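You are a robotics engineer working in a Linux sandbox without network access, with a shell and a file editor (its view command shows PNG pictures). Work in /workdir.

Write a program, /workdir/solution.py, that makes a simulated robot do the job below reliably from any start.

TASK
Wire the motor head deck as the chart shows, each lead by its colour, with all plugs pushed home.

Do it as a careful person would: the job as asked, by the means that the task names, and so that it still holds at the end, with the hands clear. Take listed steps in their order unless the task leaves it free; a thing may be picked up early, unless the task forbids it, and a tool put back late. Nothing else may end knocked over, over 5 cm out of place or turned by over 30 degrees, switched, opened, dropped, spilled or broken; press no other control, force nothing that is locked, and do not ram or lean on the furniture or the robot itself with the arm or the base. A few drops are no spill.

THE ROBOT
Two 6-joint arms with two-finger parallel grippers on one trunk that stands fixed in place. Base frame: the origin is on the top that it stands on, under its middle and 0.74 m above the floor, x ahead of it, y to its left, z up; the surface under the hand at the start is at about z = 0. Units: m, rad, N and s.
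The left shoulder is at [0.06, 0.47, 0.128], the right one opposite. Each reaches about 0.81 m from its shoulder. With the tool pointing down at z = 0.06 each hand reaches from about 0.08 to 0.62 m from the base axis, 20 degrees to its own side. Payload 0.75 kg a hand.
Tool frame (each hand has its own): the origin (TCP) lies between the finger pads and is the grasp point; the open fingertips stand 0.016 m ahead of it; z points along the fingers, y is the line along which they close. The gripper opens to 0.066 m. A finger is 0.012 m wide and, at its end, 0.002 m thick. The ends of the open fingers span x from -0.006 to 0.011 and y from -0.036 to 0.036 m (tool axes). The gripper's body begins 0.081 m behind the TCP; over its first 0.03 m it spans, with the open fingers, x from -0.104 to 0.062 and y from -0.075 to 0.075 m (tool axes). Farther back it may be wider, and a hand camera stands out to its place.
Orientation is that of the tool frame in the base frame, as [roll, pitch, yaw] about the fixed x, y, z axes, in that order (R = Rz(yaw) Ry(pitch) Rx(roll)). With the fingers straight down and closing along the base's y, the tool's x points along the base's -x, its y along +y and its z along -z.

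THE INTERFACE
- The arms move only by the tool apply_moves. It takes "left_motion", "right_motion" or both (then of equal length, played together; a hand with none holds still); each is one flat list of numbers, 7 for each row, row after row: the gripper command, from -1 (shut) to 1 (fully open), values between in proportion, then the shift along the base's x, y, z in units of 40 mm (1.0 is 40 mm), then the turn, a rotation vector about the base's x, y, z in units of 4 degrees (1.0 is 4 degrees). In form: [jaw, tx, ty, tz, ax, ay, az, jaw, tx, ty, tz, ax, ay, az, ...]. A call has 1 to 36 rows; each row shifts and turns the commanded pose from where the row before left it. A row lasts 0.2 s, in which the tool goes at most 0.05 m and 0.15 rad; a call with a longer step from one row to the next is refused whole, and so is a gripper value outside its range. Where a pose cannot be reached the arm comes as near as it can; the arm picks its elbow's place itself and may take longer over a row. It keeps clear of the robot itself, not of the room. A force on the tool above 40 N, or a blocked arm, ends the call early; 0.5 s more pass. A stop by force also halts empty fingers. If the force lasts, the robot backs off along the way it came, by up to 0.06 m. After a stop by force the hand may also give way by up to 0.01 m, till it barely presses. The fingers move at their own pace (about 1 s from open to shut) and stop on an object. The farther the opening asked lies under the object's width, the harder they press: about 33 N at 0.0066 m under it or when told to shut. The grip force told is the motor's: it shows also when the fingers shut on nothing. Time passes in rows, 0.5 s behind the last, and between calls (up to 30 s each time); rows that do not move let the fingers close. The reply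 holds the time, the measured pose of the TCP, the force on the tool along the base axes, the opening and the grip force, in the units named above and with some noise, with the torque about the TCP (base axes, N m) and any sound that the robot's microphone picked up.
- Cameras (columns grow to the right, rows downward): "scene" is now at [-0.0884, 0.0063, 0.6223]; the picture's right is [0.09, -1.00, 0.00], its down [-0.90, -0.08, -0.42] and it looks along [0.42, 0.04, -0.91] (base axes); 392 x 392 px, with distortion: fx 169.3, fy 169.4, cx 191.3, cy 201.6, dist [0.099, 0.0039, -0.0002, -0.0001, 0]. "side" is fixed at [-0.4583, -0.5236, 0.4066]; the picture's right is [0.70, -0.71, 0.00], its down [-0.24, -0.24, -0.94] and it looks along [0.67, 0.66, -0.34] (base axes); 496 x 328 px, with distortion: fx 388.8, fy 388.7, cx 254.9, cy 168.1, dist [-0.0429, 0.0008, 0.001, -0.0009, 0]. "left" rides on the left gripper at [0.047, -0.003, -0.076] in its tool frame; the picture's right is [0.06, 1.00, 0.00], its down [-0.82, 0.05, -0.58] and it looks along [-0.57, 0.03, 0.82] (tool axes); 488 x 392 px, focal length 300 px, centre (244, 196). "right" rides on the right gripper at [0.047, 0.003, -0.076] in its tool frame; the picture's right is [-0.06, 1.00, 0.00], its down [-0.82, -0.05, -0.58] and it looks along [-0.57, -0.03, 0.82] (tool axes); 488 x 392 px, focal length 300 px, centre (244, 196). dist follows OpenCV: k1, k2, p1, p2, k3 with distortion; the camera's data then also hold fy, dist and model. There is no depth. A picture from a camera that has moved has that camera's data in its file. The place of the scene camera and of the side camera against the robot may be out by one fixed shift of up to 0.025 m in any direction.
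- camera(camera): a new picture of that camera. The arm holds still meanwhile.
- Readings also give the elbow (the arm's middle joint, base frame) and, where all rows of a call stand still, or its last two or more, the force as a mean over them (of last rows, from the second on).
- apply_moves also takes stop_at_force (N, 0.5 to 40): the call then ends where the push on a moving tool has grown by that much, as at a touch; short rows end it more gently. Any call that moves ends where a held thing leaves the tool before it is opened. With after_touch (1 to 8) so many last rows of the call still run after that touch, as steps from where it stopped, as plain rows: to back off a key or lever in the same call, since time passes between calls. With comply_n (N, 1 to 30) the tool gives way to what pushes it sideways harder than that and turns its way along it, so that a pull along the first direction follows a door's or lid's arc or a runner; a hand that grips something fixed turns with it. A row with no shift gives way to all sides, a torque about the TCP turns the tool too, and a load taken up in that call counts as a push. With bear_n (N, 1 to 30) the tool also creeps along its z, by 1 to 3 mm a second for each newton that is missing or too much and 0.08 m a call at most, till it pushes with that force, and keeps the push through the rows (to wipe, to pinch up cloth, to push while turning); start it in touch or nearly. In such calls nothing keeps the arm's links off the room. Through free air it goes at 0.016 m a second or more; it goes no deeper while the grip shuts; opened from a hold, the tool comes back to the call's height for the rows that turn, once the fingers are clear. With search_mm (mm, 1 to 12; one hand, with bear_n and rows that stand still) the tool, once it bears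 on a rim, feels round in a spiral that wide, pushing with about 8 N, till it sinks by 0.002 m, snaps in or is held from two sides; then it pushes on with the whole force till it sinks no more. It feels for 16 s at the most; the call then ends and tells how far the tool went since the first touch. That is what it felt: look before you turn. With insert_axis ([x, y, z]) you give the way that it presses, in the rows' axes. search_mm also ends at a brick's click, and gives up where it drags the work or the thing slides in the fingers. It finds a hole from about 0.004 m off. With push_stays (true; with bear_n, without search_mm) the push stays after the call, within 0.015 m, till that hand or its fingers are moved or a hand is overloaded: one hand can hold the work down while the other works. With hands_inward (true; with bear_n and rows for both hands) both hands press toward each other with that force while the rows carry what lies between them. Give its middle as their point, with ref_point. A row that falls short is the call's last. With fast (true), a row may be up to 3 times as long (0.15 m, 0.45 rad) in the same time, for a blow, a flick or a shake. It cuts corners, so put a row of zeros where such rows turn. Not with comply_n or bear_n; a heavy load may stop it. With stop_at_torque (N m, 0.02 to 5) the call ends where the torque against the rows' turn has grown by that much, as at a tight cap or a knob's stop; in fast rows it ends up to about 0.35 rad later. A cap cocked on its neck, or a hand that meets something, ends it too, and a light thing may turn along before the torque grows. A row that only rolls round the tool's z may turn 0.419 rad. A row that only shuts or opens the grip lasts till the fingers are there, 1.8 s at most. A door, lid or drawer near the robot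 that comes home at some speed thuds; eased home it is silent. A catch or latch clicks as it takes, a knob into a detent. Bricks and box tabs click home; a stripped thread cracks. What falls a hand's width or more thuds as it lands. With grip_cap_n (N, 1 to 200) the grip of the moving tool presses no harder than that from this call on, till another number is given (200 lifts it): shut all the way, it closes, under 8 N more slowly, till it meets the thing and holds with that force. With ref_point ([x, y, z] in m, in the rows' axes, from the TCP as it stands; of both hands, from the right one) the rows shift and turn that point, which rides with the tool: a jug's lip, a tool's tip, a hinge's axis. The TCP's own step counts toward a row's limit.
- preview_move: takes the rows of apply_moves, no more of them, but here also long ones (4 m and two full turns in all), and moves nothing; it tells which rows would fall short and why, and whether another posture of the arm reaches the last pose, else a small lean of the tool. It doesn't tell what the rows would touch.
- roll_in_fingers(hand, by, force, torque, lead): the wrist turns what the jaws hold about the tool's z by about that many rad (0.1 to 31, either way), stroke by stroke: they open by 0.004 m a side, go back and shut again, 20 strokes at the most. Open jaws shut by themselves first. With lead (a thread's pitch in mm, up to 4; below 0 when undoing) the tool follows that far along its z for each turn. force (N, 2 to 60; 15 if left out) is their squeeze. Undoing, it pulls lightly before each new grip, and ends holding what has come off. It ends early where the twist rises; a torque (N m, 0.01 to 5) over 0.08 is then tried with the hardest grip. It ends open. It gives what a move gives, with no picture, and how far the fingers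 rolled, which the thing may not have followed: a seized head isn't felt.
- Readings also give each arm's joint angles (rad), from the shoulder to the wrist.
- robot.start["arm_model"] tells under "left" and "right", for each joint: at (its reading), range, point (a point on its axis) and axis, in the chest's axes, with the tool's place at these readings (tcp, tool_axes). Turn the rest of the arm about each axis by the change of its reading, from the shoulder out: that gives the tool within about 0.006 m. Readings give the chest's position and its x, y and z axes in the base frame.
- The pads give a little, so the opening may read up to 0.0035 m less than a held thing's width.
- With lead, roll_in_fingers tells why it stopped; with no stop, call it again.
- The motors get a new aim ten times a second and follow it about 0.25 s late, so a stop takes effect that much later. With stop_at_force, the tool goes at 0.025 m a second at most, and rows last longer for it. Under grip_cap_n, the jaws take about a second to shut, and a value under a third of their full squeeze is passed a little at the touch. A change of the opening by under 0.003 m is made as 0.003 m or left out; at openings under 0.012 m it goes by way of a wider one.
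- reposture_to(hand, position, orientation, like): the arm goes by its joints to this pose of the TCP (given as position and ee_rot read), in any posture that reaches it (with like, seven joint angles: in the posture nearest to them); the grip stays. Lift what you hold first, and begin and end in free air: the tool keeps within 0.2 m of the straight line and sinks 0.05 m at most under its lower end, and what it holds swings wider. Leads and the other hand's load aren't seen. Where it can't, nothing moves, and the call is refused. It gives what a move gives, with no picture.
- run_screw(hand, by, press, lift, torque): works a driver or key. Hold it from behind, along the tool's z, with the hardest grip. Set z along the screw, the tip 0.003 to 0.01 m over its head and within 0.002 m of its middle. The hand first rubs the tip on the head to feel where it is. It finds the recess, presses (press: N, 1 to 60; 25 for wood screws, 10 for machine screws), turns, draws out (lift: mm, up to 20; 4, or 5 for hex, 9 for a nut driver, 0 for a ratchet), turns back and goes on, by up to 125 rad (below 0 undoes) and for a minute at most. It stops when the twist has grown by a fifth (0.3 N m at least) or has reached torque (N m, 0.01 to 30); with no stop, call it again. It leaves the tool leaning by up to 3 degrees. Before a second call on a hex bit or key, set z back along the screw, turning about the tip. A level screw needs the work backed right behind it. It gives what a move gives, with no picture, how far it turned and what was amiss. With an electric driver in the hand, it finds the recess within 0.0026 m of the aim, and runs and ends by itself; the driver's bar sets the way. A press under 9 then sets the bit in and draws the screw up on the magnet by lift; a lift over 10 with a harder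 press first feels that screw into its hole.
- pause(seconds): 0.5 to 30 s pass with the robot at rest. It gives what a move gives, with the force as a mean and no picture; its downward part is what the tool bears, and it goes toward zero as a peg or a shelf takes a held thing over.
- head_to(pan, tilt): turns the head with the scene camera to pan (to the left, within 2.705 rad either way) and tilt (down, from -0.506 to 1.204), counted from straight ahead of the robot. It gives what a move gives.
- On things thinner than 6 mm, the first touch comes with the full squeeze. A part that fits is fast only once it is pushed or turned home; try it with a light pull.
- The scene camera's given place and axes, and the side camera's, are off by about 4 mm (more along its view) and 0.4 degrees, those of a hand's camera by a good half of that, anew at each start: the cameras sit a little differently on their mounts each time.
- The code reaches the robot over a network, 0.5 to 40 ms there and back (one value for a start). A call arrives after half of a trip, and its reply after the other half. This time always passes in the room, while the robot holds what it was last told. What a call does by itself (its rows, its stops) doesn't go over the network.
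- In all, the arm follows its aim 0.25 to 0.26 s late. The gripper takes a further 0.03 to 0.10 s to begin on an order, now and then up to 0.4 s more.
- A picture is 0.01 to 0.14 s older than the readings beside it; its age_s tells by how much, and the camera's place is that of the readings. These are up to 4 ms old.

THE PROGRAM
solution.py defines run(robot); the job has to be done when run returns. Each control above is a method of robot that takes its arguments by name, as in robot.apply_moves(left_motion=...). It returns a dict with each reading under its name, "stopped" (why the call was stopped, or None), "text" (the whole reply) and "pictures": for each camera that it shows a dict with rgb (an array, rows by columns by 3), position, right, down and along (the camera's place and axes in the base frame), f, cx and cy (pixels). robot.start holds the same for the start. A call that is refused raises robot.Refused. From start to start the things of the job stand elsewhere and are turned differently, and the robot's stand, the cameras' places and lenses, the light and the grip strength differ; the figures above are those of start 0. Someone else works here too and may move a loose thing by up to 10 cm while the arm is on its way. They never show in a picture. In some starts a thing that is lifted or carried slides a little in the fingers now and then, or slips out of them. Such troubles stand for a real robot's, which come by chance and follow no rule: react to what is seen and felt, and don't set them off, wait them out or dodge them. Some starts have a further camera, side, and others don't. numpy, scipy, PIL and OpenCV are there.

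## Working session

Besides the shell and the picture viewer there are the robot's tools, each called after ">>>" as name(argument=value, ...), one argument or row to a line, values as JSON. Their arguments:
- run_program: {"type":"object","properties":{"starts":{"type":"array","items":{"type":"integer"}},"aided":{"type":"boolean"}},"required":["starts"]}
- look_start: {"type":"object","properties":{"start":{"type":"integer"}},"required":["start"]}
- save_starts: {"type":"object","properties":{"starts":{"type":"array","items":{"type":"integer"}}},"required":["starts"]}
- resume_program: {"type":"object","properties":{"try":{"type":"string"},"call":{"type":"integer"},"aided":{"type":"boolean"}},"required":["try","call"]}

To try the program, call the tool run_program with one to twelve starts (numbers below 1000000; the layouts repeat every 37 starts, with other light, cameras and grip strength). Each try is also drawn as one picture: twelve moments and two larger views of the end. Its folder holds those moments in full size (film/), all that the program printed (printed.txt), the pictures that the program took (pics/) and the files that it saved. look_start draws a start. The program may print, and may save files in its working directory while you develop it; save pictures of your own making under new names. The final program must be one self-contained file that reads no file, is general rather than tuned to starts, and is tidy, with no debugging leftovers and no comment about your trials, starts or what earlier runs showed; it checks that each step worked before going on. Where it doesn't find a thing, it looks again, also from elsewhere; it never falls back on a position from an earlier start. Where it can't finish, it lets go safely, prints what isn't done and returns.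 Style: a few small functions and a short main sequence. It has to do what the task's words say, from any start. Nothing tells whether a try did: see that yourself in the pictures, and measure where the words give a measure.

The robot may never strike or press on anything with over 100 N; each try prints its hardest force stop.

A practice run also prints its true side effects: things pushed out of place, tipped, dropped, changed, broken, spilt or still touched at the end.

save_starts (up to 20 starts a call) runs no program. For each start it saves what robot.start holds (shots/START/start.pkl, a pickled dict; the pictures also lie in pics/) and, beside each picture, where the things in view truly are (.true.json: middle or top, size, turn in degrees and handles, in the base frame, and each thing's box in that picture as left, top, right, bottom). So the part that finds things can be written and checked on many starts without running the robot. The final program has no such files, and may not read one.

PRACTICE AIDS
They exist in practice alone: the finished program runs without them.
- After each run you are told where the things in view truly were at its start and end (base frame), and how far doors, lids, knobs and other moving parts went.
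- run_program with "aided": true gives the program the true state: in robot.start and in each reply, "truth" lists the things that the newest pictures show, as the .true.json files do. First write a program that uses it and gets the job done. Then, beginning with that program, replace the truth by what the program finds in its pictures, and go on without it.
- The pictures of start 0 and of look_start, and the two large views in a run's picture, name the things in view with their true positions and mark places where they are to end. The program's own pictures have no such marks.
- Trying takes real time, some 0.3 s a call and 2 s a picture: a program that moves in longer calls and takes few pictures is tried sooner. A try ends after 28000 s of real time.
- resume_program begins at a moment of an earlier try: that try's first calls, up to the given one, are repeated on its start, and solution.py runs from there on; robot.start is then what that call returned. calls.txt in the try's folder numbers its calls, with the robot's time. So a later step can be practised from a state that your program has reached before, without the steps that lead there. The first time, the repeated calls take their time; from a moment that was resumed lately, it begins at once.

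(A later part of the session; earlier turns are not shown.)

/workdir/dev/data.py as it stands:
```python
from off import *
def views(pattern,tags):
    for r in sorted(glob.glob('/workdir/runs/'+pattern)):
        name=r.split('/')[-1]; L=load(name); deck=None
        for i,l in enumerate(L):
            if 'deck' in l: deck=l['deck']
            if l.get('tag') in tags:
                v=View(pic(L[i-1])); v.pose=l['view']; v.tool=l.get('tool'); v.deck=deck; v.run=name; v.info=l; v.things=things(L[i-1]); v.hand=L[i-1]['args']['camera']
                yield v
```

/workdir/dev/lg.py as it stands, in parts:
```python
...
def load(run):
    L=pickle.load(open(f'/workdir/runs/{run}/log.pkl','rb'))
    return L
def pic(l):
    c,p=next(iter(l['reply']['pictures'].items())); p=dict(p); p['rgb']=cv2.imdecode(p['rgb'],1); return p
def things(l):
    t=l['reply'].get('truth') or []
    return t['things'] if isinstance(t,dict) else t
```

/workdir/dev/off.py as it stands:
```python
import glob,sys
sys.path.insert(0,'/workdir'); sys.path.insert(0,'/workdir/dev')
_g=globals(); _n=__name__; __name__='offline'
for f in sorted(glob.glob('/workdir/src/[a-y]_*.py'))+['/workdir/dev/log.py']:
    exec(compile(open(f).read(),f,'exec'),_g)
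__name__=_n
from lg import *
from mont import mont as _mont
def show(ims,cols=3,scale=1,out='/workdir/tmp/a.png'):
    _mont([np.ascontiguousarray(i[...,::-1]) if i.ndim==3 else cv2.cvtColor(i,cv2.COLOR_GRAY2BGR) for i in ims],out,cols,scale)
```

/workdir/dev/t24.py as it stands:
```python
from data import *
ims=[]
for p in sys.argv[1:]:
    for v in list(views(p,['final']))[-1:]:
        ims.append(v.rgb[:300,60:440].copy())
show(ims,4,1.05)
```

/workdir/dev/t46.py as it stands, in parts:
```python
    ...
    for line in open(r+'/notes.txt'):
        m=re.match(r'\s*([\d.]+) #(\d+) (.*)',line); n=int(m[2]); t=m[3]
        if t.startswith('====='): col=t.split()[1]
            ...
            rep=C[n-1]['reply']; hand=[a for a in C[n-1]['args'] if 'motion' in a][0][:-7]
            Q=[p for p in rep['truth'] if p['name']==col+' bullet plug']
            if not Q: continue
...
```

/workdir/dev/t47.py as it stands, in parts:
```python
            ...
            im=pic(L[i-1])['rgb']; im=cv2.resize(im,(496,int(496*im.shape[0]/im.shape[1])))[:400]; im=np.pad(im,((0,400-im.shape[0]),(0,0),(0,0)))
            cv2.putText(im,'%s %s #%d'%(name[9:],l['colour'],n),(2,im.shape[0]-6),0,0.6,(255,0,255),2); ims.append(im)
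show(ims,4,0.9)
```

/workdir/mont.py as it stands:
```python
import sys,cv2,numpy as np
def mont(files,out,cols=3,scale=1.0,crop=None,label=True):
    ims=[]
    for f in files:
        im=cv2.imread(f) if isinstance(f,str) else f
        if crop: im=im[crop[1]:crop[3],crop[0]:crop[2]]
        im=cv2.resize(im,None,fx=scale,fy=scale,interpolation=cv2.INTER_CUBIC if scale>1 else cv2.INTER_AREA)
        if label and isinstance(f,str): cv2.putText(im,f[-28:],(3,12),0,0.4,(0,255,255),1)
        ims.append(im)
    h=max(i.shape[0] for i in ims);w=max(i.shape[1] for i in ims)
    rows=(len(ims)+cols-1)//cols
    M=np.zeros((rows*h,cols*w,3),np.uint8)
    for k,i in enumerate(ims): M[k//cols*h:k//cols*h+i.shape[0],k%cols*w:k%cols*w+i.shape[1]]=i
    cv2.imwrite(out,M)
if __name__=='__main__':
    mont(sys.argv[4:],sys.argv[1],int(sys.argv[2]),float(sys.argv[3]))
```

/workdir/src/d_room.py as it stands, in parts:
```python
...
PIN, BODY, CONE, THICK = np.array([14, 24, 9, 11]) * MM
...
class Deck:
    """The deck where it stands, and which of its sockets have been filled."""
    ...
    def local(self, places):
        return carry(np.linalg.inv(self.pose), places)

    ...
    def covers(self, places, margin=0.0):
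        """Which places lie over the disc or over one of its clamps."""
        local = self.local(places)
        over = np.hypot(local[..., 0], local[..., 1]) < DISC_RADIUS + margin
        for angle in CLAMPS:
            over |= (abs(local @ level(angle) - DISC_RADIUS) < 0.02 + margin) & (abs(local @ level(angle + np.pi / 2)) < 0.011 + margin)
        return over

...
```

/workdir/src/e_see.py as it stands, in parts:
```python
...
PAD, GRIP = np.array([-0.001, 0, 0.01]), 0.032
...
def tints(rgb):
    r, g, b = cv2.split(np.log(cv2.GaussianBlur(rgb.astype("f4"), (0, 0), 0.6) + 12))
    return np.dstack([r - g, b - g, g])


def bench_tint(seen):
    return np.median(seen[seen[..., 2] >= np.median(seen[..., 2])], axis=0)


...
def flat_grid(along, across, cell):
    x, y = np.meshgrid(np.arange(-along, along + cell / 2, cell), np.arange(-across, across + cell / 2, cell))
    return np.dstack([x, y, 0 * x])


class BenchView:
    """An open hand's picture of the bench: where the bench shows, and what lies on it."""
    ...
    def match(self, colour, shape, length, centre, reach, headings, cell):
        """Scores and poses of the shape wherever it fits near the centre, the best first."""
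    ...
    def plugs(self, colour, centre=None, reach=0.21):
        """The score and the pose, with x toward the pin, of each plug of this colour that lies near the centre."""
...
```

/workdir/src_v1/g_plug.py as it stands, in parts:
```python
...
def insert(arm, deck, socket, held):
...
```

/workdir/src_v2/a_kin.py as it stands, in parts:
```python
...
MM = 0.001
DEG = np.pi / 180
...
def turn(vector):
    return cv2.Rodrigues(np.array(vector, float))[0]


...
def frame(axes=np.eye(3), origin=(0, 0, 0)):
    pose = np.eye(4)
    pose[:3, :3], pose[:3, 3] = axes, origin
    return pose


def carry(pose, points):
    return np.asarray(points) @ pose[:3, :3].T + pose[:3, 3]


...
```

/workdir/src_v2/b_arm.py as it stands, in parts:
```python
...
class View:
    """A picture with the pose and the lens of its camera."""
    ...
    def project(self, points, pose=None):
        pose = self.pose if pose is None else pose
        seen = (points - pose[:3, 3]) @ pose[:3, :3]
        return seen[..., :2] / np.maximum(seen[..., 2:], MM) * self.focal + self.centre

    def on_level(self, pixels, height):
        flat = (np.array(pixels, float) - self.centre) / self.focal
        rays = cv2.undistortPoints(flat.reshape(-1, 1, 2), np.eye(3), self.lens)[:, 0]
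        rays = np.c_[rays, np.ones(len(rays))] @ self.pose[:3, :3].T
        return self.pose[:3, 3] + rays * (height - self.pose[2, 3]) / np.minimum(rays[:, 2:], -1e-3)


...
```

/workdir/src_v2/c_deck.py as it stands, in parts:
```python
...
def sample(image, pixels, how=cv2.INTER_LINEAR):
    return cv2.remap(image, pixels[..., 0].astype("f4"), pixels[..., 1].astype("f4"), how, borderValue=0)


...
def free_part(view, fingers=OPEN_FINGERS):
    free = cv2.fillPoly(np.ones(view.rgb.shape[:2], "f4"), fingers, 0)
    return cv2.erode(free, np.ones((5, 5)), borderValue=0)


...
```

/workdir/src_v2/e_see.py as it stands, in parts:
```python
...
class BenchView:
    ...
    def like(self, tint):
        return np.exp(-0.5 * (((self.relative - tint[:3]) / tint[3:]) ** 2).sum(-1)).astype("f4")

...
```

```bash
cd /workdir; for r in runs/025_start*; do echo "== $r"; grep -e "=====" -e TROUBLE -e HOME -e FAILED -e '!' -e unplug -e pulled $r/notes.txt | grep -v "heard', 'snap" | cut -c1-170; done
```

```text
== runs/025_start4
  95.3 #64 ===== black BOARD L misses 0
 142.1 #99 HOME (array([ 158., -105.,   50.]), -72.0, 0)
 148.1 #104 ===== black SWITCH OUT misses 0
 212.7 #173 HOME (array([ 89., -67.,  55.]), -136.0, 2)
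 225.1 #180 ===== brown MAINS L misses 0
 264.3 #216 HOME (array([148.,  54.,  50.]), 122.0, 0)
 272.1 #221 ===== brown SWITCH IN misses 0
 307.8 #255 HOME (array([ 88., -33.,  56.]), -66.0, 1)
 319.2 #262 ===== red BOARD A misses 0
 362.2 #313 HOME (array([ 204., -105.,   50.]), -70.0, 1)
 369.0 #318 ===== red MOTOR A misses 0
 416.3 #360 HOME (array([220.,   6.,  65.]), -58.0, 1)
 425.4 #367 ===== blue MAINS N misses 0
 465.4 #403 HOME (array([148.,  22.,  50.]), 123.0, 1)
 473.0 #408 ===== blue BOARD N misses 0
 514.5 #445 FAILED (array([ 158., -139.,   52.]), 39.0, 1)
 554.5 #484 FAILED (array([ 157., -139.,   52.]), -31.0, 2)
 580.1 #508 FAILED (array([ 158., -138.,   56.]), 39.0, 2)
 606.5 #528    ! stopped in row 1 (left hand): the force on the tool passed its limit at 41 N (the readings are from after the  []
 607.2 #530 FAILED (array([ 158., -139.,   53.]), -30.0, 1)
 615.3 #536 TROUBLE the plug did not go into BOARD N
 618.4 #538 ===== blue BOARD N misses 1
 658.1 #575 FAILED (array([ 157., -139.,   52.]), -96.0, 2)
 687.7 #600 FAILED (array([ 158., -138.,   54.]), -166.0, 3)
 722.3 #632 FAILED (array([ 157., -139.,   55.]), -97.0, 2)
 749.1 #654 FAILED (array([ 159., -138.,   53.]), -166.0, 2)
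 757.3 #660 TROUBLE the plug did not go into BOARD N
 760.5 #662 ===== blue BOARD N misses 2
 771.9 #669 unplug [-0.14  0.18 -0.32] 9.9
 776.6 #675    !  [('heard', 'pop')]
 776.6 #675 pulled (array([148.,  18.,  82.]), 123.0, 0)
 797.0 #692 HOME (array([148.,  22.,  50.]), 122.0, 0)
 805.0 #697 ===== blue BOARD N misses 0
 860.5 #748 HOME (array([ 158., -139.,   50.]), 129.0, 0)
 866.3 #753 ===== green MOTOR E misses 0
 902.7 #788 HOME (array([220.,  38.,  64.]), -117.0, 0)
 908.9 #793 ===== green MAINS E misses 0
 920.8 #803 unplug [ 0.74 -0.46  0.76] 9.9
 923.0 #806    !  [('heard', 'pop')]
 923.8 #807 pulled (array([220.,  40.,  97.]), -117.0, 0)
 941.0 #822 HOME (array([220.,  38.,  64.]), -118.0, 1)
 947.1 #827 ===== green MAINS E misses 0
 961.1 #840 unplug [ 0.44 -0.72  1.08] 9.9
 963.5 #843    !  [('heard', 'pop')]
 963.5 #843 pulled (array([220.,  40.,  98.]), -117.0, 1)
 982.2 #860 HOME (array([220.,  38.,  64.]), -117.0, 1)
 988.2 #865 ===== green MAINS E misses 0
1001.8 #877 unplug [ 0.48 -0.32  3.17] 9.9
1003.3 #879    !  [('heard', 'pop')]
1004.2 #880 pulled (array([219.,  38., 100.]), -119.0, 3)
1029.6 #905 HOME (array([220.,  37.,  64.]), -118.0, 2)
1035.6 #910 ===== green MAINS E misses 0
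1049.4 #923 unplug [ 1.68 -1.01  0.45] 9.9
1052.3 #927    !  [('heard', 'pop')]
1053.1 #928 pulled (array([220.,  37.,  99.]), -118.0, 4)
1078.7 #954 HOME (array([221.,  38.,  64.]), -119.0, 2)
1084.3 #959 ===== green MAINS E misses 0
1097.9 #972 unplug [-1.65  1.23  0.46] 9.9
1099.4 #974    !  [('heard', 'pop')]
1100.1 #975 pulled (array([219.,  42., 100.]), -120.0, 0)
1126.6 #1002 HOME (array([220.,  38.,  64.]), -120.0, 0)
1132.7 #1007 ===== green MAINS E misses 0
1146.5 #1020 unplug [-0.32 -0.15  0.37] 9.9
1148.8 #1023    !  [('heard', 'pop')]
1149.6 #1024 pulled (array([219.,  38.,  96.]), -118.0, 2)
1167.4 #1040 HOME (array([220.,  38.,  64.]), -119.0, 1)
1174.0 #1045 ===== green MAINS E misses 0
1210.7 #1078 HOME (array([148., -10.,  50.]), -110.0, 0)
1219.3 #1085 ===== white BOARD B misses 0
1258.6 #1123 HOME None
1265.0 #1128 ===== white MOTOR B misses 0
1313.8 #1172 HOME None
== runs/025_start5
  92.0 #64 ===== black BOARD L misses 0
 133.6 #99 HOME (array([308., -55.,  50.]), -39.0, 1)
 140.4 #104 ===== black SWITCH OUT misses 0
 147.5 #110 TROUBLE it is no longer where it was
 151.0 #112 ===== black SWITCH OUT misses 1
 158.2 #118 TROUBLE it is no longer where it was
 161.9 #120 ===== black SWITCH OUT misses 2
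 171.7 #127 unplug [-0.15 -0.14 -0.44] 9.9
 174.0 #130    !  [('heard', 'pop')]
 174.7 #131 pulled (array([309., -57.,  83.]), -40.0, 2)
 193.3 #147 HOME (array([308., -55.,  50.]), -39.0, 1)
 200.1 #152 ===== black SWITCH OUT misses 0
 207.7 #158 TROUBLE it is no longer where it was
 212.0 #160 ===== black SWITCH OUT misses 1
 221.1 #168 TROUBLE it is no longer where it was
 225.2 #170 ===== black SWITCH OUT misses 2
 232.4 #174 unplug [-0.18  0.31 -0.45] 9.9
 235.4 #178    !  [('heard', 'pop')]
 236.2 #179 pulled (array([308., -56.,  85.]), -40.0, 6)
 278.4 #227 HOME (array([308., -55.,  50.]), -40.0, 1)
 285.8 #232 ===== black SWITCH OUT misses 0
 293.1 #238 TROUBLE it is no longer where it was
 297.1 #240 ===== black SWITCH OUT misses 1
 304.4 #246 TROUBLE it is no longer where it was
 308.4 #248 ===== red BOARD A misses 0
 350.6 #289 HOME (array([354., -55.,  50.]), -104.0, 1)
 356.3 #294 ===== red MOTOR A misses 0
 361.8 #300 TROUBLE it is no longer where it was
 364.3 #302 ===== red MOTOR A misses 1
 369.9 #308 TROUBLE it is no longer where it was
 372.6 #310 ===== red MOTOR A misses 2
 381.3 #317 unplug [ 0.83  0.21 -0.73] 9.9
 385.9 #323    !  [('heard', 'pop')]
 385.9 #323 pulled (array([353., -56.,  79.]), -103.0, 1)
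 404.4 #338 HOME (array([354., -55.,  50.]), -104.0, 1)
 410.8 #343 ===== red MOTOR A misses 0
 448.5 #376 HOME (array([370.,  56.,  64.]), 121.0, 1)
 457.1 #383 ===== brown MAINS L misses 0
 498.9 #428 HOME (array([298., 104.,  50.]), -75.0, 1)
 504.2 #433 ===== brown SWITCH IN misses 0
 509.1 #439 TROUBLE it is no longer where it was
 511.2 #441 ===== brown SWITCH IN misses 1
 515.9 #447 TROUBLE it is no longer where it was
 518.1 #449 ===== brown SWITCH IN misses 2
 527.1 #456 unplug [-0.    0.07 -2.08] 9.9
 529.5 #459    !  [('heard', 'pop')]
 530.2 #460 pulled (array([297., 103.,  82.]), -76.0, 1)
 552.6 #481 HOME (array([298., 103.,  50.]), -125.0, 1)
 558.3 #486 ===== brown SWITCH IN misses 0
 570.0 #496 unplug [ 0.09 -0.44 -0.21] 9.9
 572.4 #499    !  [('heard', 'pop')]
 573.2 #500 pulled (array([298., 104.,  84.]), -125.0, 3)
 598.8 #526 HOME (array([298., 103.,  50.]), -125.0, 2)
 605.6 #531 ===== brown SWITCH IN misses 0
 617.4 #541 unplug [-0.4   0.04 -1.08] 9.9
 619.6 #544    !  [('heard', 'pop')]
 620.3 #545 pulled (array([298., 105.,  83.]), -126.0, 2)
 643.1 #567 HOME (array([298., 104.,  50.]), -126.0, 1)
 649.5 #572 ===== brown SWITCH IN misses 0
 662.1 #583 unplug [-0.67  0.02 -0.5 ] 9.9
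 664.5 #586    !  [('heard', 'pop')]
 665.2 #587 pulled (array([298., 104.,  85.]), -126.0, 3)
 683.6 #603 HOME (array([298., 103.,  50.]), -126.0, 2)
 690.2 #608 ===== brown SWITCH IN misses 0
 730.4 #645 HOME (array([237.,  17.,  54.]), -18.0, 2)
 736.8 #650 ===== blue MAINS N misses 0
 775.6 #687 HOME (array([298.,  72.,  50.]), -87.0, 1)
 782.4 #692 ===== blue BOARD N misses 0
 820.9 #730 HOME (array([308., -89.,  50.]), 179.0, 0)
 827.5 #735 ===== green MOTOR E misses 0
 867.5 #776 HOME (array([370.,  88.,  64.]), -91.0, 1)
 874.1 #781 ===== green MAINS E misses 0
 910.6 #819 HOME (array([298.,  39.,  50.]), 165.0, 1)
 919.4 #826 ===== white BOARD B misses 0
 963.7 #869 HOME None
 969.7 #874 ===== white MOTOR B misses 0
1018.4 #926 HOME None
== runs/025_start6
  93.1 #64 ===== white BOARD B misses 0
 138.4 #112 HOME None
 143.9 #117 ===== white MOTOR B misses 0
 155.5 #127 unplug [-0.4  -0.25  0.27] 9.9
 158.4 #131    !  [('heard', 'pop')]
 159.1 #132 pulled None
 185.8 #159 HOME None
 191.3 #164 ===== white MOTOR B misses 0
 205.4 #178 TROUBLE the plug does not sit in the fingers as needed
 208.8 #180 ===== white MOTOR B misses 1
 242.7 #210 HOME None
 250.9 #217 ===== brown MAINS L misses 0
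 287.6 #255 HOME (array([298., 104.,  50.]), -86.0, 1)
 292.9 #260 ===== brown SWITCH IN misses 0
 329.3 #293 HOME (array([238.,  17.,  54.]), -17.0, 0)
 339.0 #300 ===== black BOARD L misses 0
 384.4 #336 HOME (array([308., -55.,  50.]), -120.0, 1)
 390.3 #341 ===== black SWITCH OUT misses 0
 431.4 #380 HOME (array([238., -18.,  54.]), 69.0, 2)
 438.1 #385 ===== red BOARD A misses 0
 482.7 #431 HOME (array([354., -55.,  51.]), -56.0, 2)
 488.7 #436 ===== red MOTOR A misses 0
 555.7 #509 HOME (array([369.,  56.,  64.]), 141.0, 2)
 564.5 #516 ===== blue MAINS N misses 0
 602.1 #552 HOME (array([298.,  72.,  51.]), -179.0, 1)
 608.3 #557 ===== blue BOARD N misses 0
 646.3 #594 FAILED (array([308., -89.,  52.]), 179.0, 1)
 671.8 #612 TROUBLE the plug does not sit in the fingers as needed
 674.9 #614 ===== blue BOARD N misses 1
 701.1 #635 TROUBLE the plug does not sit in the fingers as needed
 704.3 #637 ===== blue BOARD N misses 2
 713.8 #644 unplug [-0.68  0.47  1.15] 9.9
 715.9 #647    !  [('heard', 'pop')]
 716.6 #648 pulled (array([297.,  72.,  86.]), -178.0, 1)
 735.9 #664 HOME (array([298.,  72.,  50.]), -178.0, 1)
 742.4 #669 ===== blue BOARD N misses 0
 773.4 #700 HOME (array([308., -89.,  51.]), 45.0, 1)
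 779.9 #705 ===== green MOTOR E misses 0
 815.0 #741 HOME (array([370.,  88.,  64.]), -120.0, 1)
 820.3 #746 ===== green MAINS E misses 0
 833.4 #758 TROUBLE the plug does not sit in the fingers as needed
 836.9 #760 ===== green MAINS E misses 1
 870.4 #791 HOME (array([298.,  40.,  51.]), 121.0, 0)
== runs/025_start7
  93.6 #64 ===== brown MAINS L misses 0
 127.9 #99 HOME (array([298., 104.,  50.]), -87.0, 0)
 133.8 #104 ===== brown SWITCH IN misses 0
 170.5 #139 HOME (array([238.,  17.,  54.]), 71.0, 1)
 178.9 #146 ===== black BOARD L misses 0
 214.5 #182 HOME (array([308., -55.,  50.]), -109.0, 1)
 220.2 #187 ===== black SWITCH OUT misses 0
 260.2 #225 HOME (array([238., -18.,  54.]), 71.0, 2)
 266.7 #230 ===== red BOARD A misses 0
 307.0 #273 HOME (array([354., -55.,  50.]), -64.0, 1)
 313.7 #278 ===== red MOTOR A misses 0
 355.7 #317 HOME (array([370.,  56.,  64.]), 120.0, 0)
 361.1 #322 ===== white BOARD B misses 0
 399.6 #361 HOME None
 405.1 #366 ===== white MOTOR B misses 0
 418.8 #379 unplug [-0.05 -1.41 -0.3 ] 9.9
 421.0 #382    !  [('heard', 'pop')]
 421.7 #383 pulled None
 461.9 #429 HOME None
 467.4 #434 ===== white MOTOR B misses 0
 508.7 #474 HOME None
 517.4 #481 ===== blue MAINS N misses 0
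 553.3 #516 HOME (array([298.,  72.,  50.]), -89.0, 0)
 559.8 #521 ===== blue BOARD N misses 0
 607.2 #568 HOME (array([308., -89.,  50.]), 124.0, 2)
 612.8 #573 ===== green MOTOR E misses 0
 649.1 #609 HOME (array([370.,  88.,  64.]), -120.0, 2)
 655.8 #614 ===== green MAINS E misses 0
 667.9 #625 unplug [ 0.41 -0.67 -3.85] 9.9
 675.5 #634 TROUBLE the plug did not come out of MOTOR E
 678.6 #636 ===== green MAINS E misses 1
 692.3 #649 unplug [ 1.36 -0.83  0.66] 9.9
 694.5 #652    !  [('heard', 'pop')]
 695.2 #653 pulled (array([369.,  88., 101.]), -121.0, 1)
 712.9 #669 HOME (array([370.,  87.,  64.]), -121.0, 2)
 719.2 #674 ===== green MAINS E misses 0
 732.8 #687 unplug [ 0.06 -0.2   0.53] 9.9
 740.9 #696 TROUBLE the plug did not come out of MOTOR E
 744.4 #698 ===== green MAINS E misses 1
 758.1 #711 unplug [ 0.46 -0.5   0.24] 9.9
 760.2 #714    !  [('heard', 'pop')]
 760.9 #715 pulled (array([368.,  88., 100.]), -121.0, 1)
 787.2 #743 HOME (array([370.,  87.,  64.]), -121.0, 2)
 793.7 #748 ===== green MAINS E misses 0
 806.0 #759 unplug [-0.04  0.38 -1.39] 9.9
 813.7 #768 TROUBLE the plug did not come out of MOTOR E
 817.0 #770 ===== green MAINS E misses 1
 829.9 #782 unplug [ 0.99 -1.2   1.08] 9.9
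 832.1 #785    !  [('heard', 'pop')]
 833.0 #786 pulled (array([369.,  89., 102.]), -120.0, 2)
 851.4 #803 HOME (array([370.,  88.,  64.]), -120.0, 1)
 857.3 #808 ===== green MAINS E misses 0
 868.8 #818 unplug [ 0.56 -0.66 -2.14] 9.9
 876.9 #827 TROUBLE the plug did not come out of MOTOR E
 880.0 #829 ===== green MAINS E misses 1
 892.1 #840 unplug [ 1.86 -1.38  1.84] 9.9
 895.1 #844    !  [('heard', 'pop')]
 895.8 #845 pulled (array([371.,  87., 103.]), -119.0, 1)
 914.2 #862 HOME (array([370.,  88.,  64.]), -120.0, 0)
```

```bash
cd /workdir && python3 dev/t24.py '025_start4' '025_start5' '025_start6' '025_start7'
```

```text
(no output)
```

View /workdir/tmp/a.png

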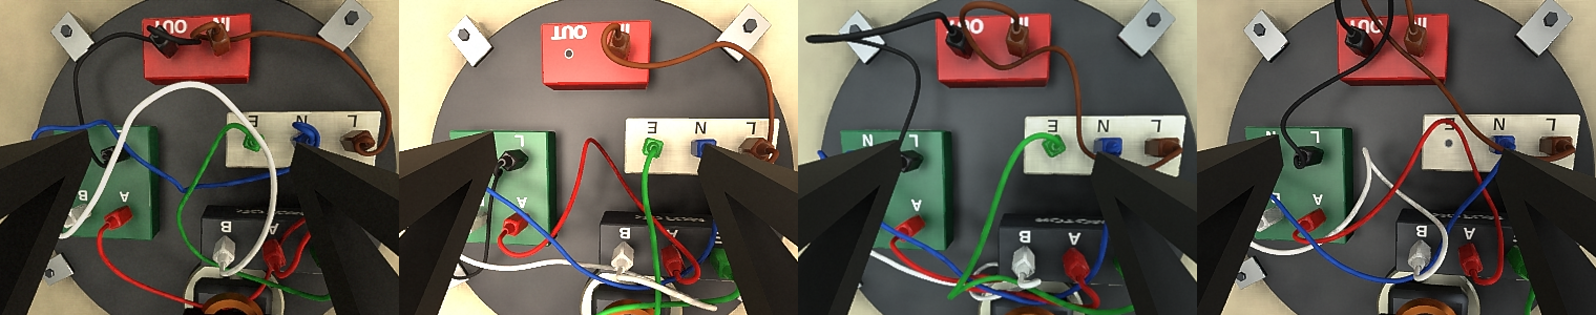

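```bash
cd /workdir && cat dev/lg.py | head -40; cat > dev/t50.py <<'E'
# lane survey pictures at the start of second-plug rounds that did not lead to a take; marks true plugs
from off import *
import re
ims=[]
for r in sorted(glob.glob('/workdir/runs/'+sys.argv[1])):
    name=r.split('/')[-1]; L=load(name); idx=[i for i,l in enumerate(L) if 'call' in l]
    deck=Deck([l['deck'] for l in L if 'deck' in l][0])
    lines=[re.match(r'\s*([\d.]+) #(\d+) (.*)',l) for l in open(r+'/notes.txt')]; lines=[(int(m[2]),m[3]) for m in lines if m]
    heads=[k for k,(n,t) in enumerate(lines) if t.startswith('=====')]+[len(lines)]
    for a,b in zip(heads,heads[1:]):
        n,t=lines[a]; col=t.split()[1]; body=' '.join(x for _,x in lines[a:b])
        if 'misses 0' in t and ('unplug' in body or 'no longer' in body):
            i=idx[n-1]; v=View(pic(L[i])); v.pose=L[i+1]['view']; im=v.rgb.copy()
            P=[np.array(x['centre']) for x in things(L[i]) if x['name']==col+' bullet plug']
            print(name,n,t,[(deck.local(p)/MM).round().tolist() for p in P],[x[:130] for _,x in lines[a:b] if x.startswith('survey')][:1], [x for _,x in lines[a-1:a]])
            for p in P: cv2.circle(im,tuple(v.project(p).astype(int)),25,(255,0,255),1)
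            cv2.putText(im,'%s %s #%d'%(name[9:],col,n),(2,im.shape[0]-6),0,0.6,(255,0,255),2); ims.append(im[:330])
k=int(sys.argv[2]) if len(sys.argv)>2 else 0
show(ims[k:k+12],4,0.85)
E
python3 dev/t50.py '025*' 0
```

```text
import pickle,cv2,numpy as np
np.set_printoptions(precision=2,suppress=True,linewidth=200)
def load(run):
    L=pickle.load(open(f'/workdir/runs/{run}/log.pkl','rb'))
    return L
def pic(l):
    c,p=next(iter(l['reply']['pictures'].items())); p=dict(p); p['rgb']=cv2.imdecode(p['rgb'],1); return p
def things(l):
    t=l['reply'].get('truth') or []
    return t['things'] if isinstance(t,dict) else t
025_start4 793 ===== green MAINS E misses 0 [[27.0, 87.0, 64.0], [115.0, 237.0, 6.0]] ['survey green [(0.81, [119.0, 235.0], 92, 0.09)]'] ['lane [79. 86. 93.] [ 59.01 220.23]']
025_start4 827 ===== green MAINS E misses 0 [[27.0, 87.0, 64.0], [106.0, 245.0, 6.0]] ['survey green [(0.8, [110.0, 243.0], 94, 0.07)]'] ['lane [79. 86. 93.] [ 59.01 220.23]']
025_start4 865 ===== green MAINS E misses 0 [[27.0, 87.0, 64.0], [107.0, 263.0, 6.0]] ['survey green [(0.84, [111.0, 261.0], 94, 0.11)]'] ['lane [79. 86. 93.] [ 59.01 220.23]']
025_start4 910 ===== green MAINS E misses 0 [[27.0, 87.0, 64.0], [105.0, 234.0, 6.0]] ['survey green [(0.81, [109.0, 233.0], 97, 0.05)]'] ['lane [79. 86. 93.] [ 59.01 220.23]']
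025_start4 959 ===== green MAINS E misses 0 [[27.0, 87.0, 64.0], [105.0, 256.0, 6.0]] ['survey green [(0.81, [109.0, 255.0], 94, 0.11)]'] ['lane [79. 86. 93.] [ 59.01 220.23]']
025_start4 1007 ===== green MAINS E misses 0 [[27.0, 87.0, 64.0], [110.0, 247.0, 6.0]] ['survey green [(0.8, [114.0, 245.0], 94, 0.09)]'] ['lane [79. 86. 93.] [ 59.01 220.23]']
025_start5 104 ===== black SWITCH OUT misses 0 [[-33.0, -54.0, 50.0], [37.0, -249.0, 6.0]] ['survey black [(0.79, [37.0, -247.0], -73, 0.0)]'] ['lane [-128.  -86.  -79.] [  39.59 -224.54]']
025_start5 152 ===== black SWITCH OUT misses 0 [[-33.0, -54.0, 50.0], [64.0, -234.0, 6.0]] ['survey black [(0.79, [64.0, -232.0], -64, 0.0)]'] ['lane [-128.  -86.  -79.] [  19.87 -227.13]']
025_start5 232 ===== black SWITCH OUT misses 0 [[-33.0, -54.0, 50.0], [46.0, -234.0, 6.0]] ['survey black [(0.83, [46.0, -231.0], -71, 0.0)]'] ['lane [-128.  -86.  -79.] [  39.59 -224.54]']
025_start5 294 ===== red MOTOR A misses 0 [[36.0, -280.0, 6.0], [13.0, -55.0, 50.0]] ['survey red [(0.87, [37.0, -277.0], -118, 0.0)]'] ['lane [-100. -107.  -93.] [   0. -228.]']
025_start5 433 ===== brown SWITCH IN misses 0 [[-44.0, 105.0, 50.0], [-55.0, 235.0, 6.0]] ['survey brown [(0.92, [-53.0, 233.0], 129, 0.22)]'] ['lane [107. 100.  93.] [  0. 228.]']
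025_start5 486 ===== brown SWITCH IN misses 0 [[-44.0, 105.0, 50.0], [41.0, 223.0, 7.0]] ['survey brown []'] ['lane [107. 100.  93.] [  0. 228.]']
025_start5 531 ===== brown SWITCH IN misses 0 [[-44.0, 104.0, 50.0], [46.0, 236.0, 7.0]] ['survey brown []'] ['lane [107. 100.  93.] [  0. 228.]']
025_start5 572 ===== brown SWITCH IN misses 0 [[-44.0, 105.0, 50.0], [45.0, 241.0, 7.0]] ['survey brown []'] ['lane [107. 100.  93.] [  0. 228.]']
025_start6 117 ===== white MOTOR B misses 0 [] ['survey white [(0.84, [109.0, -237.0], -92, 0.0)]'] ['lane [-79. -86. -72.] [  39.59 -224.54]']
025_start7 366 ===== white MOTOR B misses 0 [] ['survey white [(0.86, [112.0, -252.0], -96, 0.0)]'] ['lane [-79. -86. -72.] [  39.59 -224.54]']
025_start7 614 ===== green MAINS E misses 0 [[34.0, 91.0, 64.0], [128.0, 236.0, 6.0]] ['survey green [(0.78, [125.0, 231.0], 90, 0.09)]'] ['lane [79. 86. 93.] [ 59.01 220.23]']
025_start7 674 ===== green MAINS E misses 0 [[34.0, 90.0, 64.0], [112.0, 250.0, 6.0]] ['survey green [(0.78, [108.0, 245.0], 94, 0.06)]'] ['lane [79. 86. 93.] [ 59.01 220.23]']
025_start7 748 ===== green MAINS E misses 0 [[34.0, 90.0, 64.0], [110.0, 248.0, 6.0]] ['survey green [(0.78, [108.0, 243.0], 95, 0.06)]'] ['lane [79. 86. 93.] [ 59.01 220.23]']
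025_start7 808 ===== green MAINS E misses 0 [[34.0, 91.0, 64.0], [107.0, 249.0, 6.0]] ['survey green [(0.79, [104.0, 243.0], 97, 0.05)]'] ['lane [79. 86. 93.] [ 59.01 220.23]']
```

View /workdir/tmp/a.png

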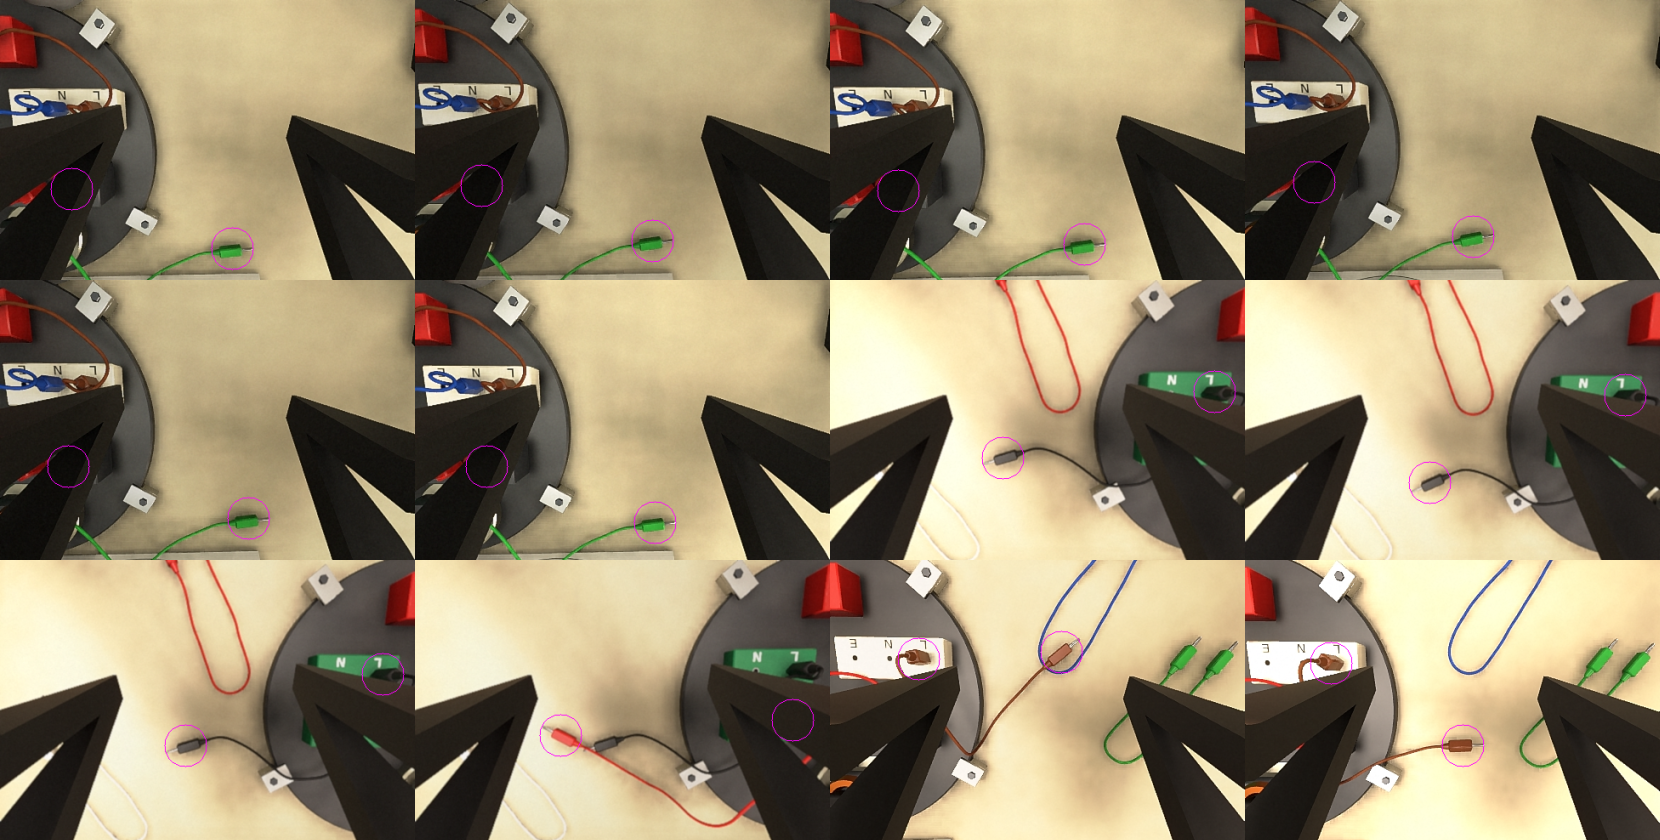

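```bash
cd /workdir && cat > dev/t51.py <<'E'
# tints of true plugs vs bench brightness
from data import *
rows=[]
for pat in sys.argv[1:]:
  for v in views(pat,['survey','hover']):
    if v.deck is None: continue
    deck=Deck(v.deck); seen=tints(v.rgb)
    px=np.indices((122,98)).T.reshape(-1,2)*4
    fl=v.on_level(px,0); ok=~deck.covers(fl,0.003)&(sample(free_part(v),px[None].astype('f4'))[0]>0.5)
    if ok.sum()<100: continue
    S=seen[px[ok,1],px[ok,0]]; b=bench_tint(S); raw=np.median(v.rgb[px[ok,1],px[ok,0]][S[:,2]>=np.median(S[:,2])],axis=0)
    for t in v.things:
        if t['name'].endswith('bullet plug') and t['centre'][2]<0.008 and t.get('yaw') is not None:
            col=t['name'].split()[0]
            P=frame(turn(t['yaw']*DEG*Z),t['centre'])
            pts=v.project(carry(P,flat_grid(0.018,0.009,MM)))
            if not sample(free_part(v),pts).all(): continue
            patch=sample(seen,pts)-b
            d=np.linalg.norm(patch*[1,1,0.7],axis=2); d=cv2.blur(d,(13,5)); i=np.unravel_index(d.argmax(),d.shape)
            m=patch[max(0,i[0]-2):i[0]+3,max(0,i[1]-6):i[1]+7].reshape(-1,3)
            rows.append((v.run,v.hand,v.info['tag'],col,raw,b,np.median(m,axis=0)))
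pickle.dump(rows,open('/workdir/tmp/tint.pkl','wb')); print(len(rows))
E
python3 - <<'E'
import glob,pickle
import sys; sys.path.insert(0,'/workdir/dev')
from lg import *
L=load('025_start5'); 
for l in L:
    if 'call' in l and things(l): print(things(l)[:3]); break
E
ls runs | sed 's/_start.*//' | uniq -c | tr '\n' ' '
```

```text
[{'name': 'brown lead', 'centre': [0.272, 0.248, 0.003], 'corners': [[0.22, 0.224, 0.006], [0.323, 0.237, 0.002], [0.319, 0.271, 0.002], [0.195, 0.249, 0.006]], 'top_z': 0.006}, {'name': 'brown bullet plug', 'centre': [0.173, 0.247, 0.006], 'size': [0.011, 0.011, 0.048], 'yaw': -85.0, 'tilt': 89, 'foot_top_z': [0.0, 0.012]}, {'name': 'brown bullet plug', 'centre': [0.198, 0.221, 0.006], 'size': [0.011, 0.011, 0.048], 'yaw': -82.0, 'tilt': 90, 'foot_top_z': [0.0, 0.011]}]
      1 003       1 004       1 005       1 006       1 007       1 008       1 009       1 010       1 011       1 012       1 013       1 014       4 015      10 016       4 017       2 018       1 019      12 020       4 021       1 022       4 023       4 024       4 025 
```

```bash
cd /workdir && time python3 dev/t51.py '016*' '020*' '021*' '025*' && python3 - <<'E'
import pickle,numpy as np,collections
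np.set_printoptions(precision=2,suppress=True,linewidth=200)
R=pickle.load(open('/workdir/tmp/tint.pkl','rb'))
for col in ['brown','black','blue','green','red']:
    print(col)
    for lo,hi in ((0,140),(140,180),(180,215),(215,235),(235,248),(248,256)):
        A=np.array([r[6] for r in R if r[3]==col and lo<=r[4][1]<hi])
        if len(A): print('  g',lo,hi,len(A),np.median(A,0),np.percentile(A,3,axis=0),np.percentile(A,97,axis=0))
D=collections.defaultdict(list)
for r in R: D[r[0],r[1]].append(r[4])
for k,v in sorted(D.items(),key=lambda kv:np.median(kv[1],0)[1]): print(k[0][4:],k[1][0],np.median(v,0).astype(int),end='; ')
E
```

```text
2071
brown
  g 140 180 19 [ 0.31 -0.06 -0.78] [-0.03 -0.19 -1.42] [ 0.44  0.15 -0.09]
  g 180 215 266 [ 0.28 -0.06 -0.8 ] [-0.94 -0.65 -1.54] [ 0.44  0.14 -0.37]
  g 215 235 129 [ 0.31 -0.05 -0.86] [-0.16 -0.18 -1.33] [ 0.45  0.58 -0.57]
  g 235 248 112 [ 0.35 -0.06 -0.86] [-0.03 -0.28 -1.38] [ 0.53  0.52 -0.57]
  g 248 256 70 [ 0.45 -0.14 -0.9 ] [ 0.34 -0.32 -1.38] [ 0.59  0.02 -0.53]
black
  g 140 180 7 [-0.04  0.16 -1.24] [-0.05  0.14 -1.43] [-0.04  0.17 -0.87]
  g 180 215 106 [-0.04  0.15 -1.23] [-0.06  0.05 -1.74] [ 0.17  0.17 -0.76]
  g 215 235 88 [-0.03  0.14 -1.11] [-0.05 -0.   -1.64] [ 0.97  0.17 -0.78]
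  g 235 248 44 [ 0.03  0.1  -1.14] [-0.04 -0.06 -1.46] [ 0.47  0.16 -0.6 ]
  g 248 256 11 [ 0.08  0.05 -1.02] [ 0.01 -0.12 -1.22] [ 0.81  0.15 -0.58]
blue
  g 140 180 8 [-0.44  0.79 -0.71] [-0.59  0.75 -1.06] [-0.35  0.91 -0.59]
  g 180 215 191 [-0.45  0.83 -0.79] [-0.58  0.64 -1.44] [-0.24  0.9  -0.47]
  g 215 235 57 [-0.45  0.81 -0.81] [-0.53  0.68 -1.11] [-0.27  0.86 -0.55]
  g 235 248 54 [-0.33  0.76 -0.69] [-0.5   0.64 -1.24] [-0.22  0.85 -0.54]
  g 248 256 48 [-0.27  0.73 -0.65] [-0.42  0.58 -1.11] [-0.15  0.83 -0.54]
green
  g 140 180 10 [-1.04 -0.7  -0.21] [-1.12 -0.76 -0.36] [-0.85 -0.51 -0.04]
  g 180 215 214 [-1.01 -0.67 -0.2 ] [-1.09 -0.74 -0.48] [-0.73 -0.43 -0.04]
  g 215 235 59 [-1.01 -0.66 -0.25] [-1.09 -0.75 -0.49] [-0.75 -0.46 -0.04]
  g 235 248 65 [-0.91 -0.68 -0.29] [-1.08 -0.8  -0.77] [-0.61 -0.41 -0.06]
  g 248 256 72 [-0.87 -0.74 -0.25] [-0.97 -0.82 -0.66] [-0.6  -0.53 -0.02]
red
  g 140 180 15 [ 1.03  0.1  -1.04] [ 0.9   0.07 -1.38] [ 1.23  0.14 -0.91]
  g 180 215 200 [ 1.    0.1  -1.06] [ 0.82  0.04 -1.63] [ 1.29  0.14 -0.83]
  g 215 235 156 [ 1.    0.1  -1.09] [ 0.77  0.01 -1.52] [ 1.26  0.14 -0.79]
  g 235 248 58 [ 1.02  0.09 -1.06] [ 0.65  0.03 -1.49] [ 1.2   0.12 -0.69]
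  g 248 256 12 [ 0.9   0.04 -0.9 ] [ 0.52 -0.04 -1.45] [ 1.27  0.13 -0.54]
start2 r [188 173 143]; start2 r [196 180 148]; start44 r [195 181 148]; start11 r [204 183 150]; start2 r [202 186 153]; start20 r [213 187 144]; start122 l [201 190 161]; start43 r [196 191 160]; start7 l [206 193 158]; start7 l [207 194 159]; start4 l [213 194 148]; start14 r [212 197 153]; start2 l [214 197 159]; start2 l [213 198 159]; start44 l [226 199 156]; start45 l [211 200 169]; start0 l [227 200 154]; start0 l [226 200 154]; start0 r [231 201 159]; start2 l [217 201 162]; start1 l [216 202 168]; start1 l [216 202 168]; start0 r [234 203 161]; start4 r [227 205 157]; start1 l [220 206 172]; start9 l [235 209 163]; start122 r [222 212 173]; start14 l [226 216 170]; start18 r [236 216 175]; start9 r [238 217 173]; start20 l [233 218 173]; start83 r [217 219 173]; start43 l [235 221 177]; start45 r [227 221 187]; start6 l [222 221 184]; start1 r [238 224 182]; start6 r [237 224 181]; start1 r [239 224 181]; start1 r [239 225 182]; start18 l [235 225 190]; start84 r [241 226 178]; start3 r [246 227 170]; start15 l [229 229 193]; start3 r [251 229 174]; start7 r [242 229 188]; start7 r [244 231 190]; start11 l [250 232 188]; start5 r [241 233 198]; start15 r [244 235 192]; start5 r [245 237 200]; start5 r [248 240 207]; start84 l [253 242 189]; start3 l [255 244 184]; start3 r [255 245 184]; start5 l [255 246 201]; start3 l [255 247 187]; start3 l [255 250 191]; start5 l [255 253 207]; start5 l [255 254 218]; start83 l [255 255 199]; 
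real	0m20.696s
user	0m19.643s
sys	0m0.908s
```

```bash
cd /workdir && cat > dev/t52.py <<'E'
from data import *
ims=[]
seen=set()
for v in views(sys.argv[1],['hover','survey']):
    if v.info['tag']!='hover': continue
    col=v.info['colour']; b=BenchView(v,Deck(v.deck)); c=carry(v.tool,PAD)*[1,1,0]+THICK/2*Z
    f=b.plugs(col,c,0.03)
    if (not f or f[0][0]<0.75) and (v.run,col) not in seen:
        seen.add((v.run,col)); print(v.run,col,[round(x[0],2) for x in f])
        ims+= [v.rgb[:200,144:344].copy(), (np.dstack([b.like[col]]*3)[:200,144:344]*255).astype('u1')]
show(ims[:32],8,1)
E
python3 dev/t52.py '02[015]*'
```

```text
020_start0 black [np.float32(0.71), np.float32(0.85)]
020_start1 black [np.float32(0.75), np.float32(0.84)]
020_start1 blue [np.float32(0.69), np.float32(0.72)]
020_start1 red []
020_start11 red [np.float32(0.75)]
020_start14 black []
020_start15 black [np.float32(0.7), np.float32(0.87)]
020_start18 blue []
020_start20 black [np.float32(0.73)]
020_start3 green []
020_start3 brown [np.float32(0.73), np.float32(0.71)]
021_start0 black []
021_start1 black []
021_start2 brown [np.float32(0.71)]
025_start5 black []
025_start5 red []
025_start5 brown []
025_start7 red [np.float32(0.71)]
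```

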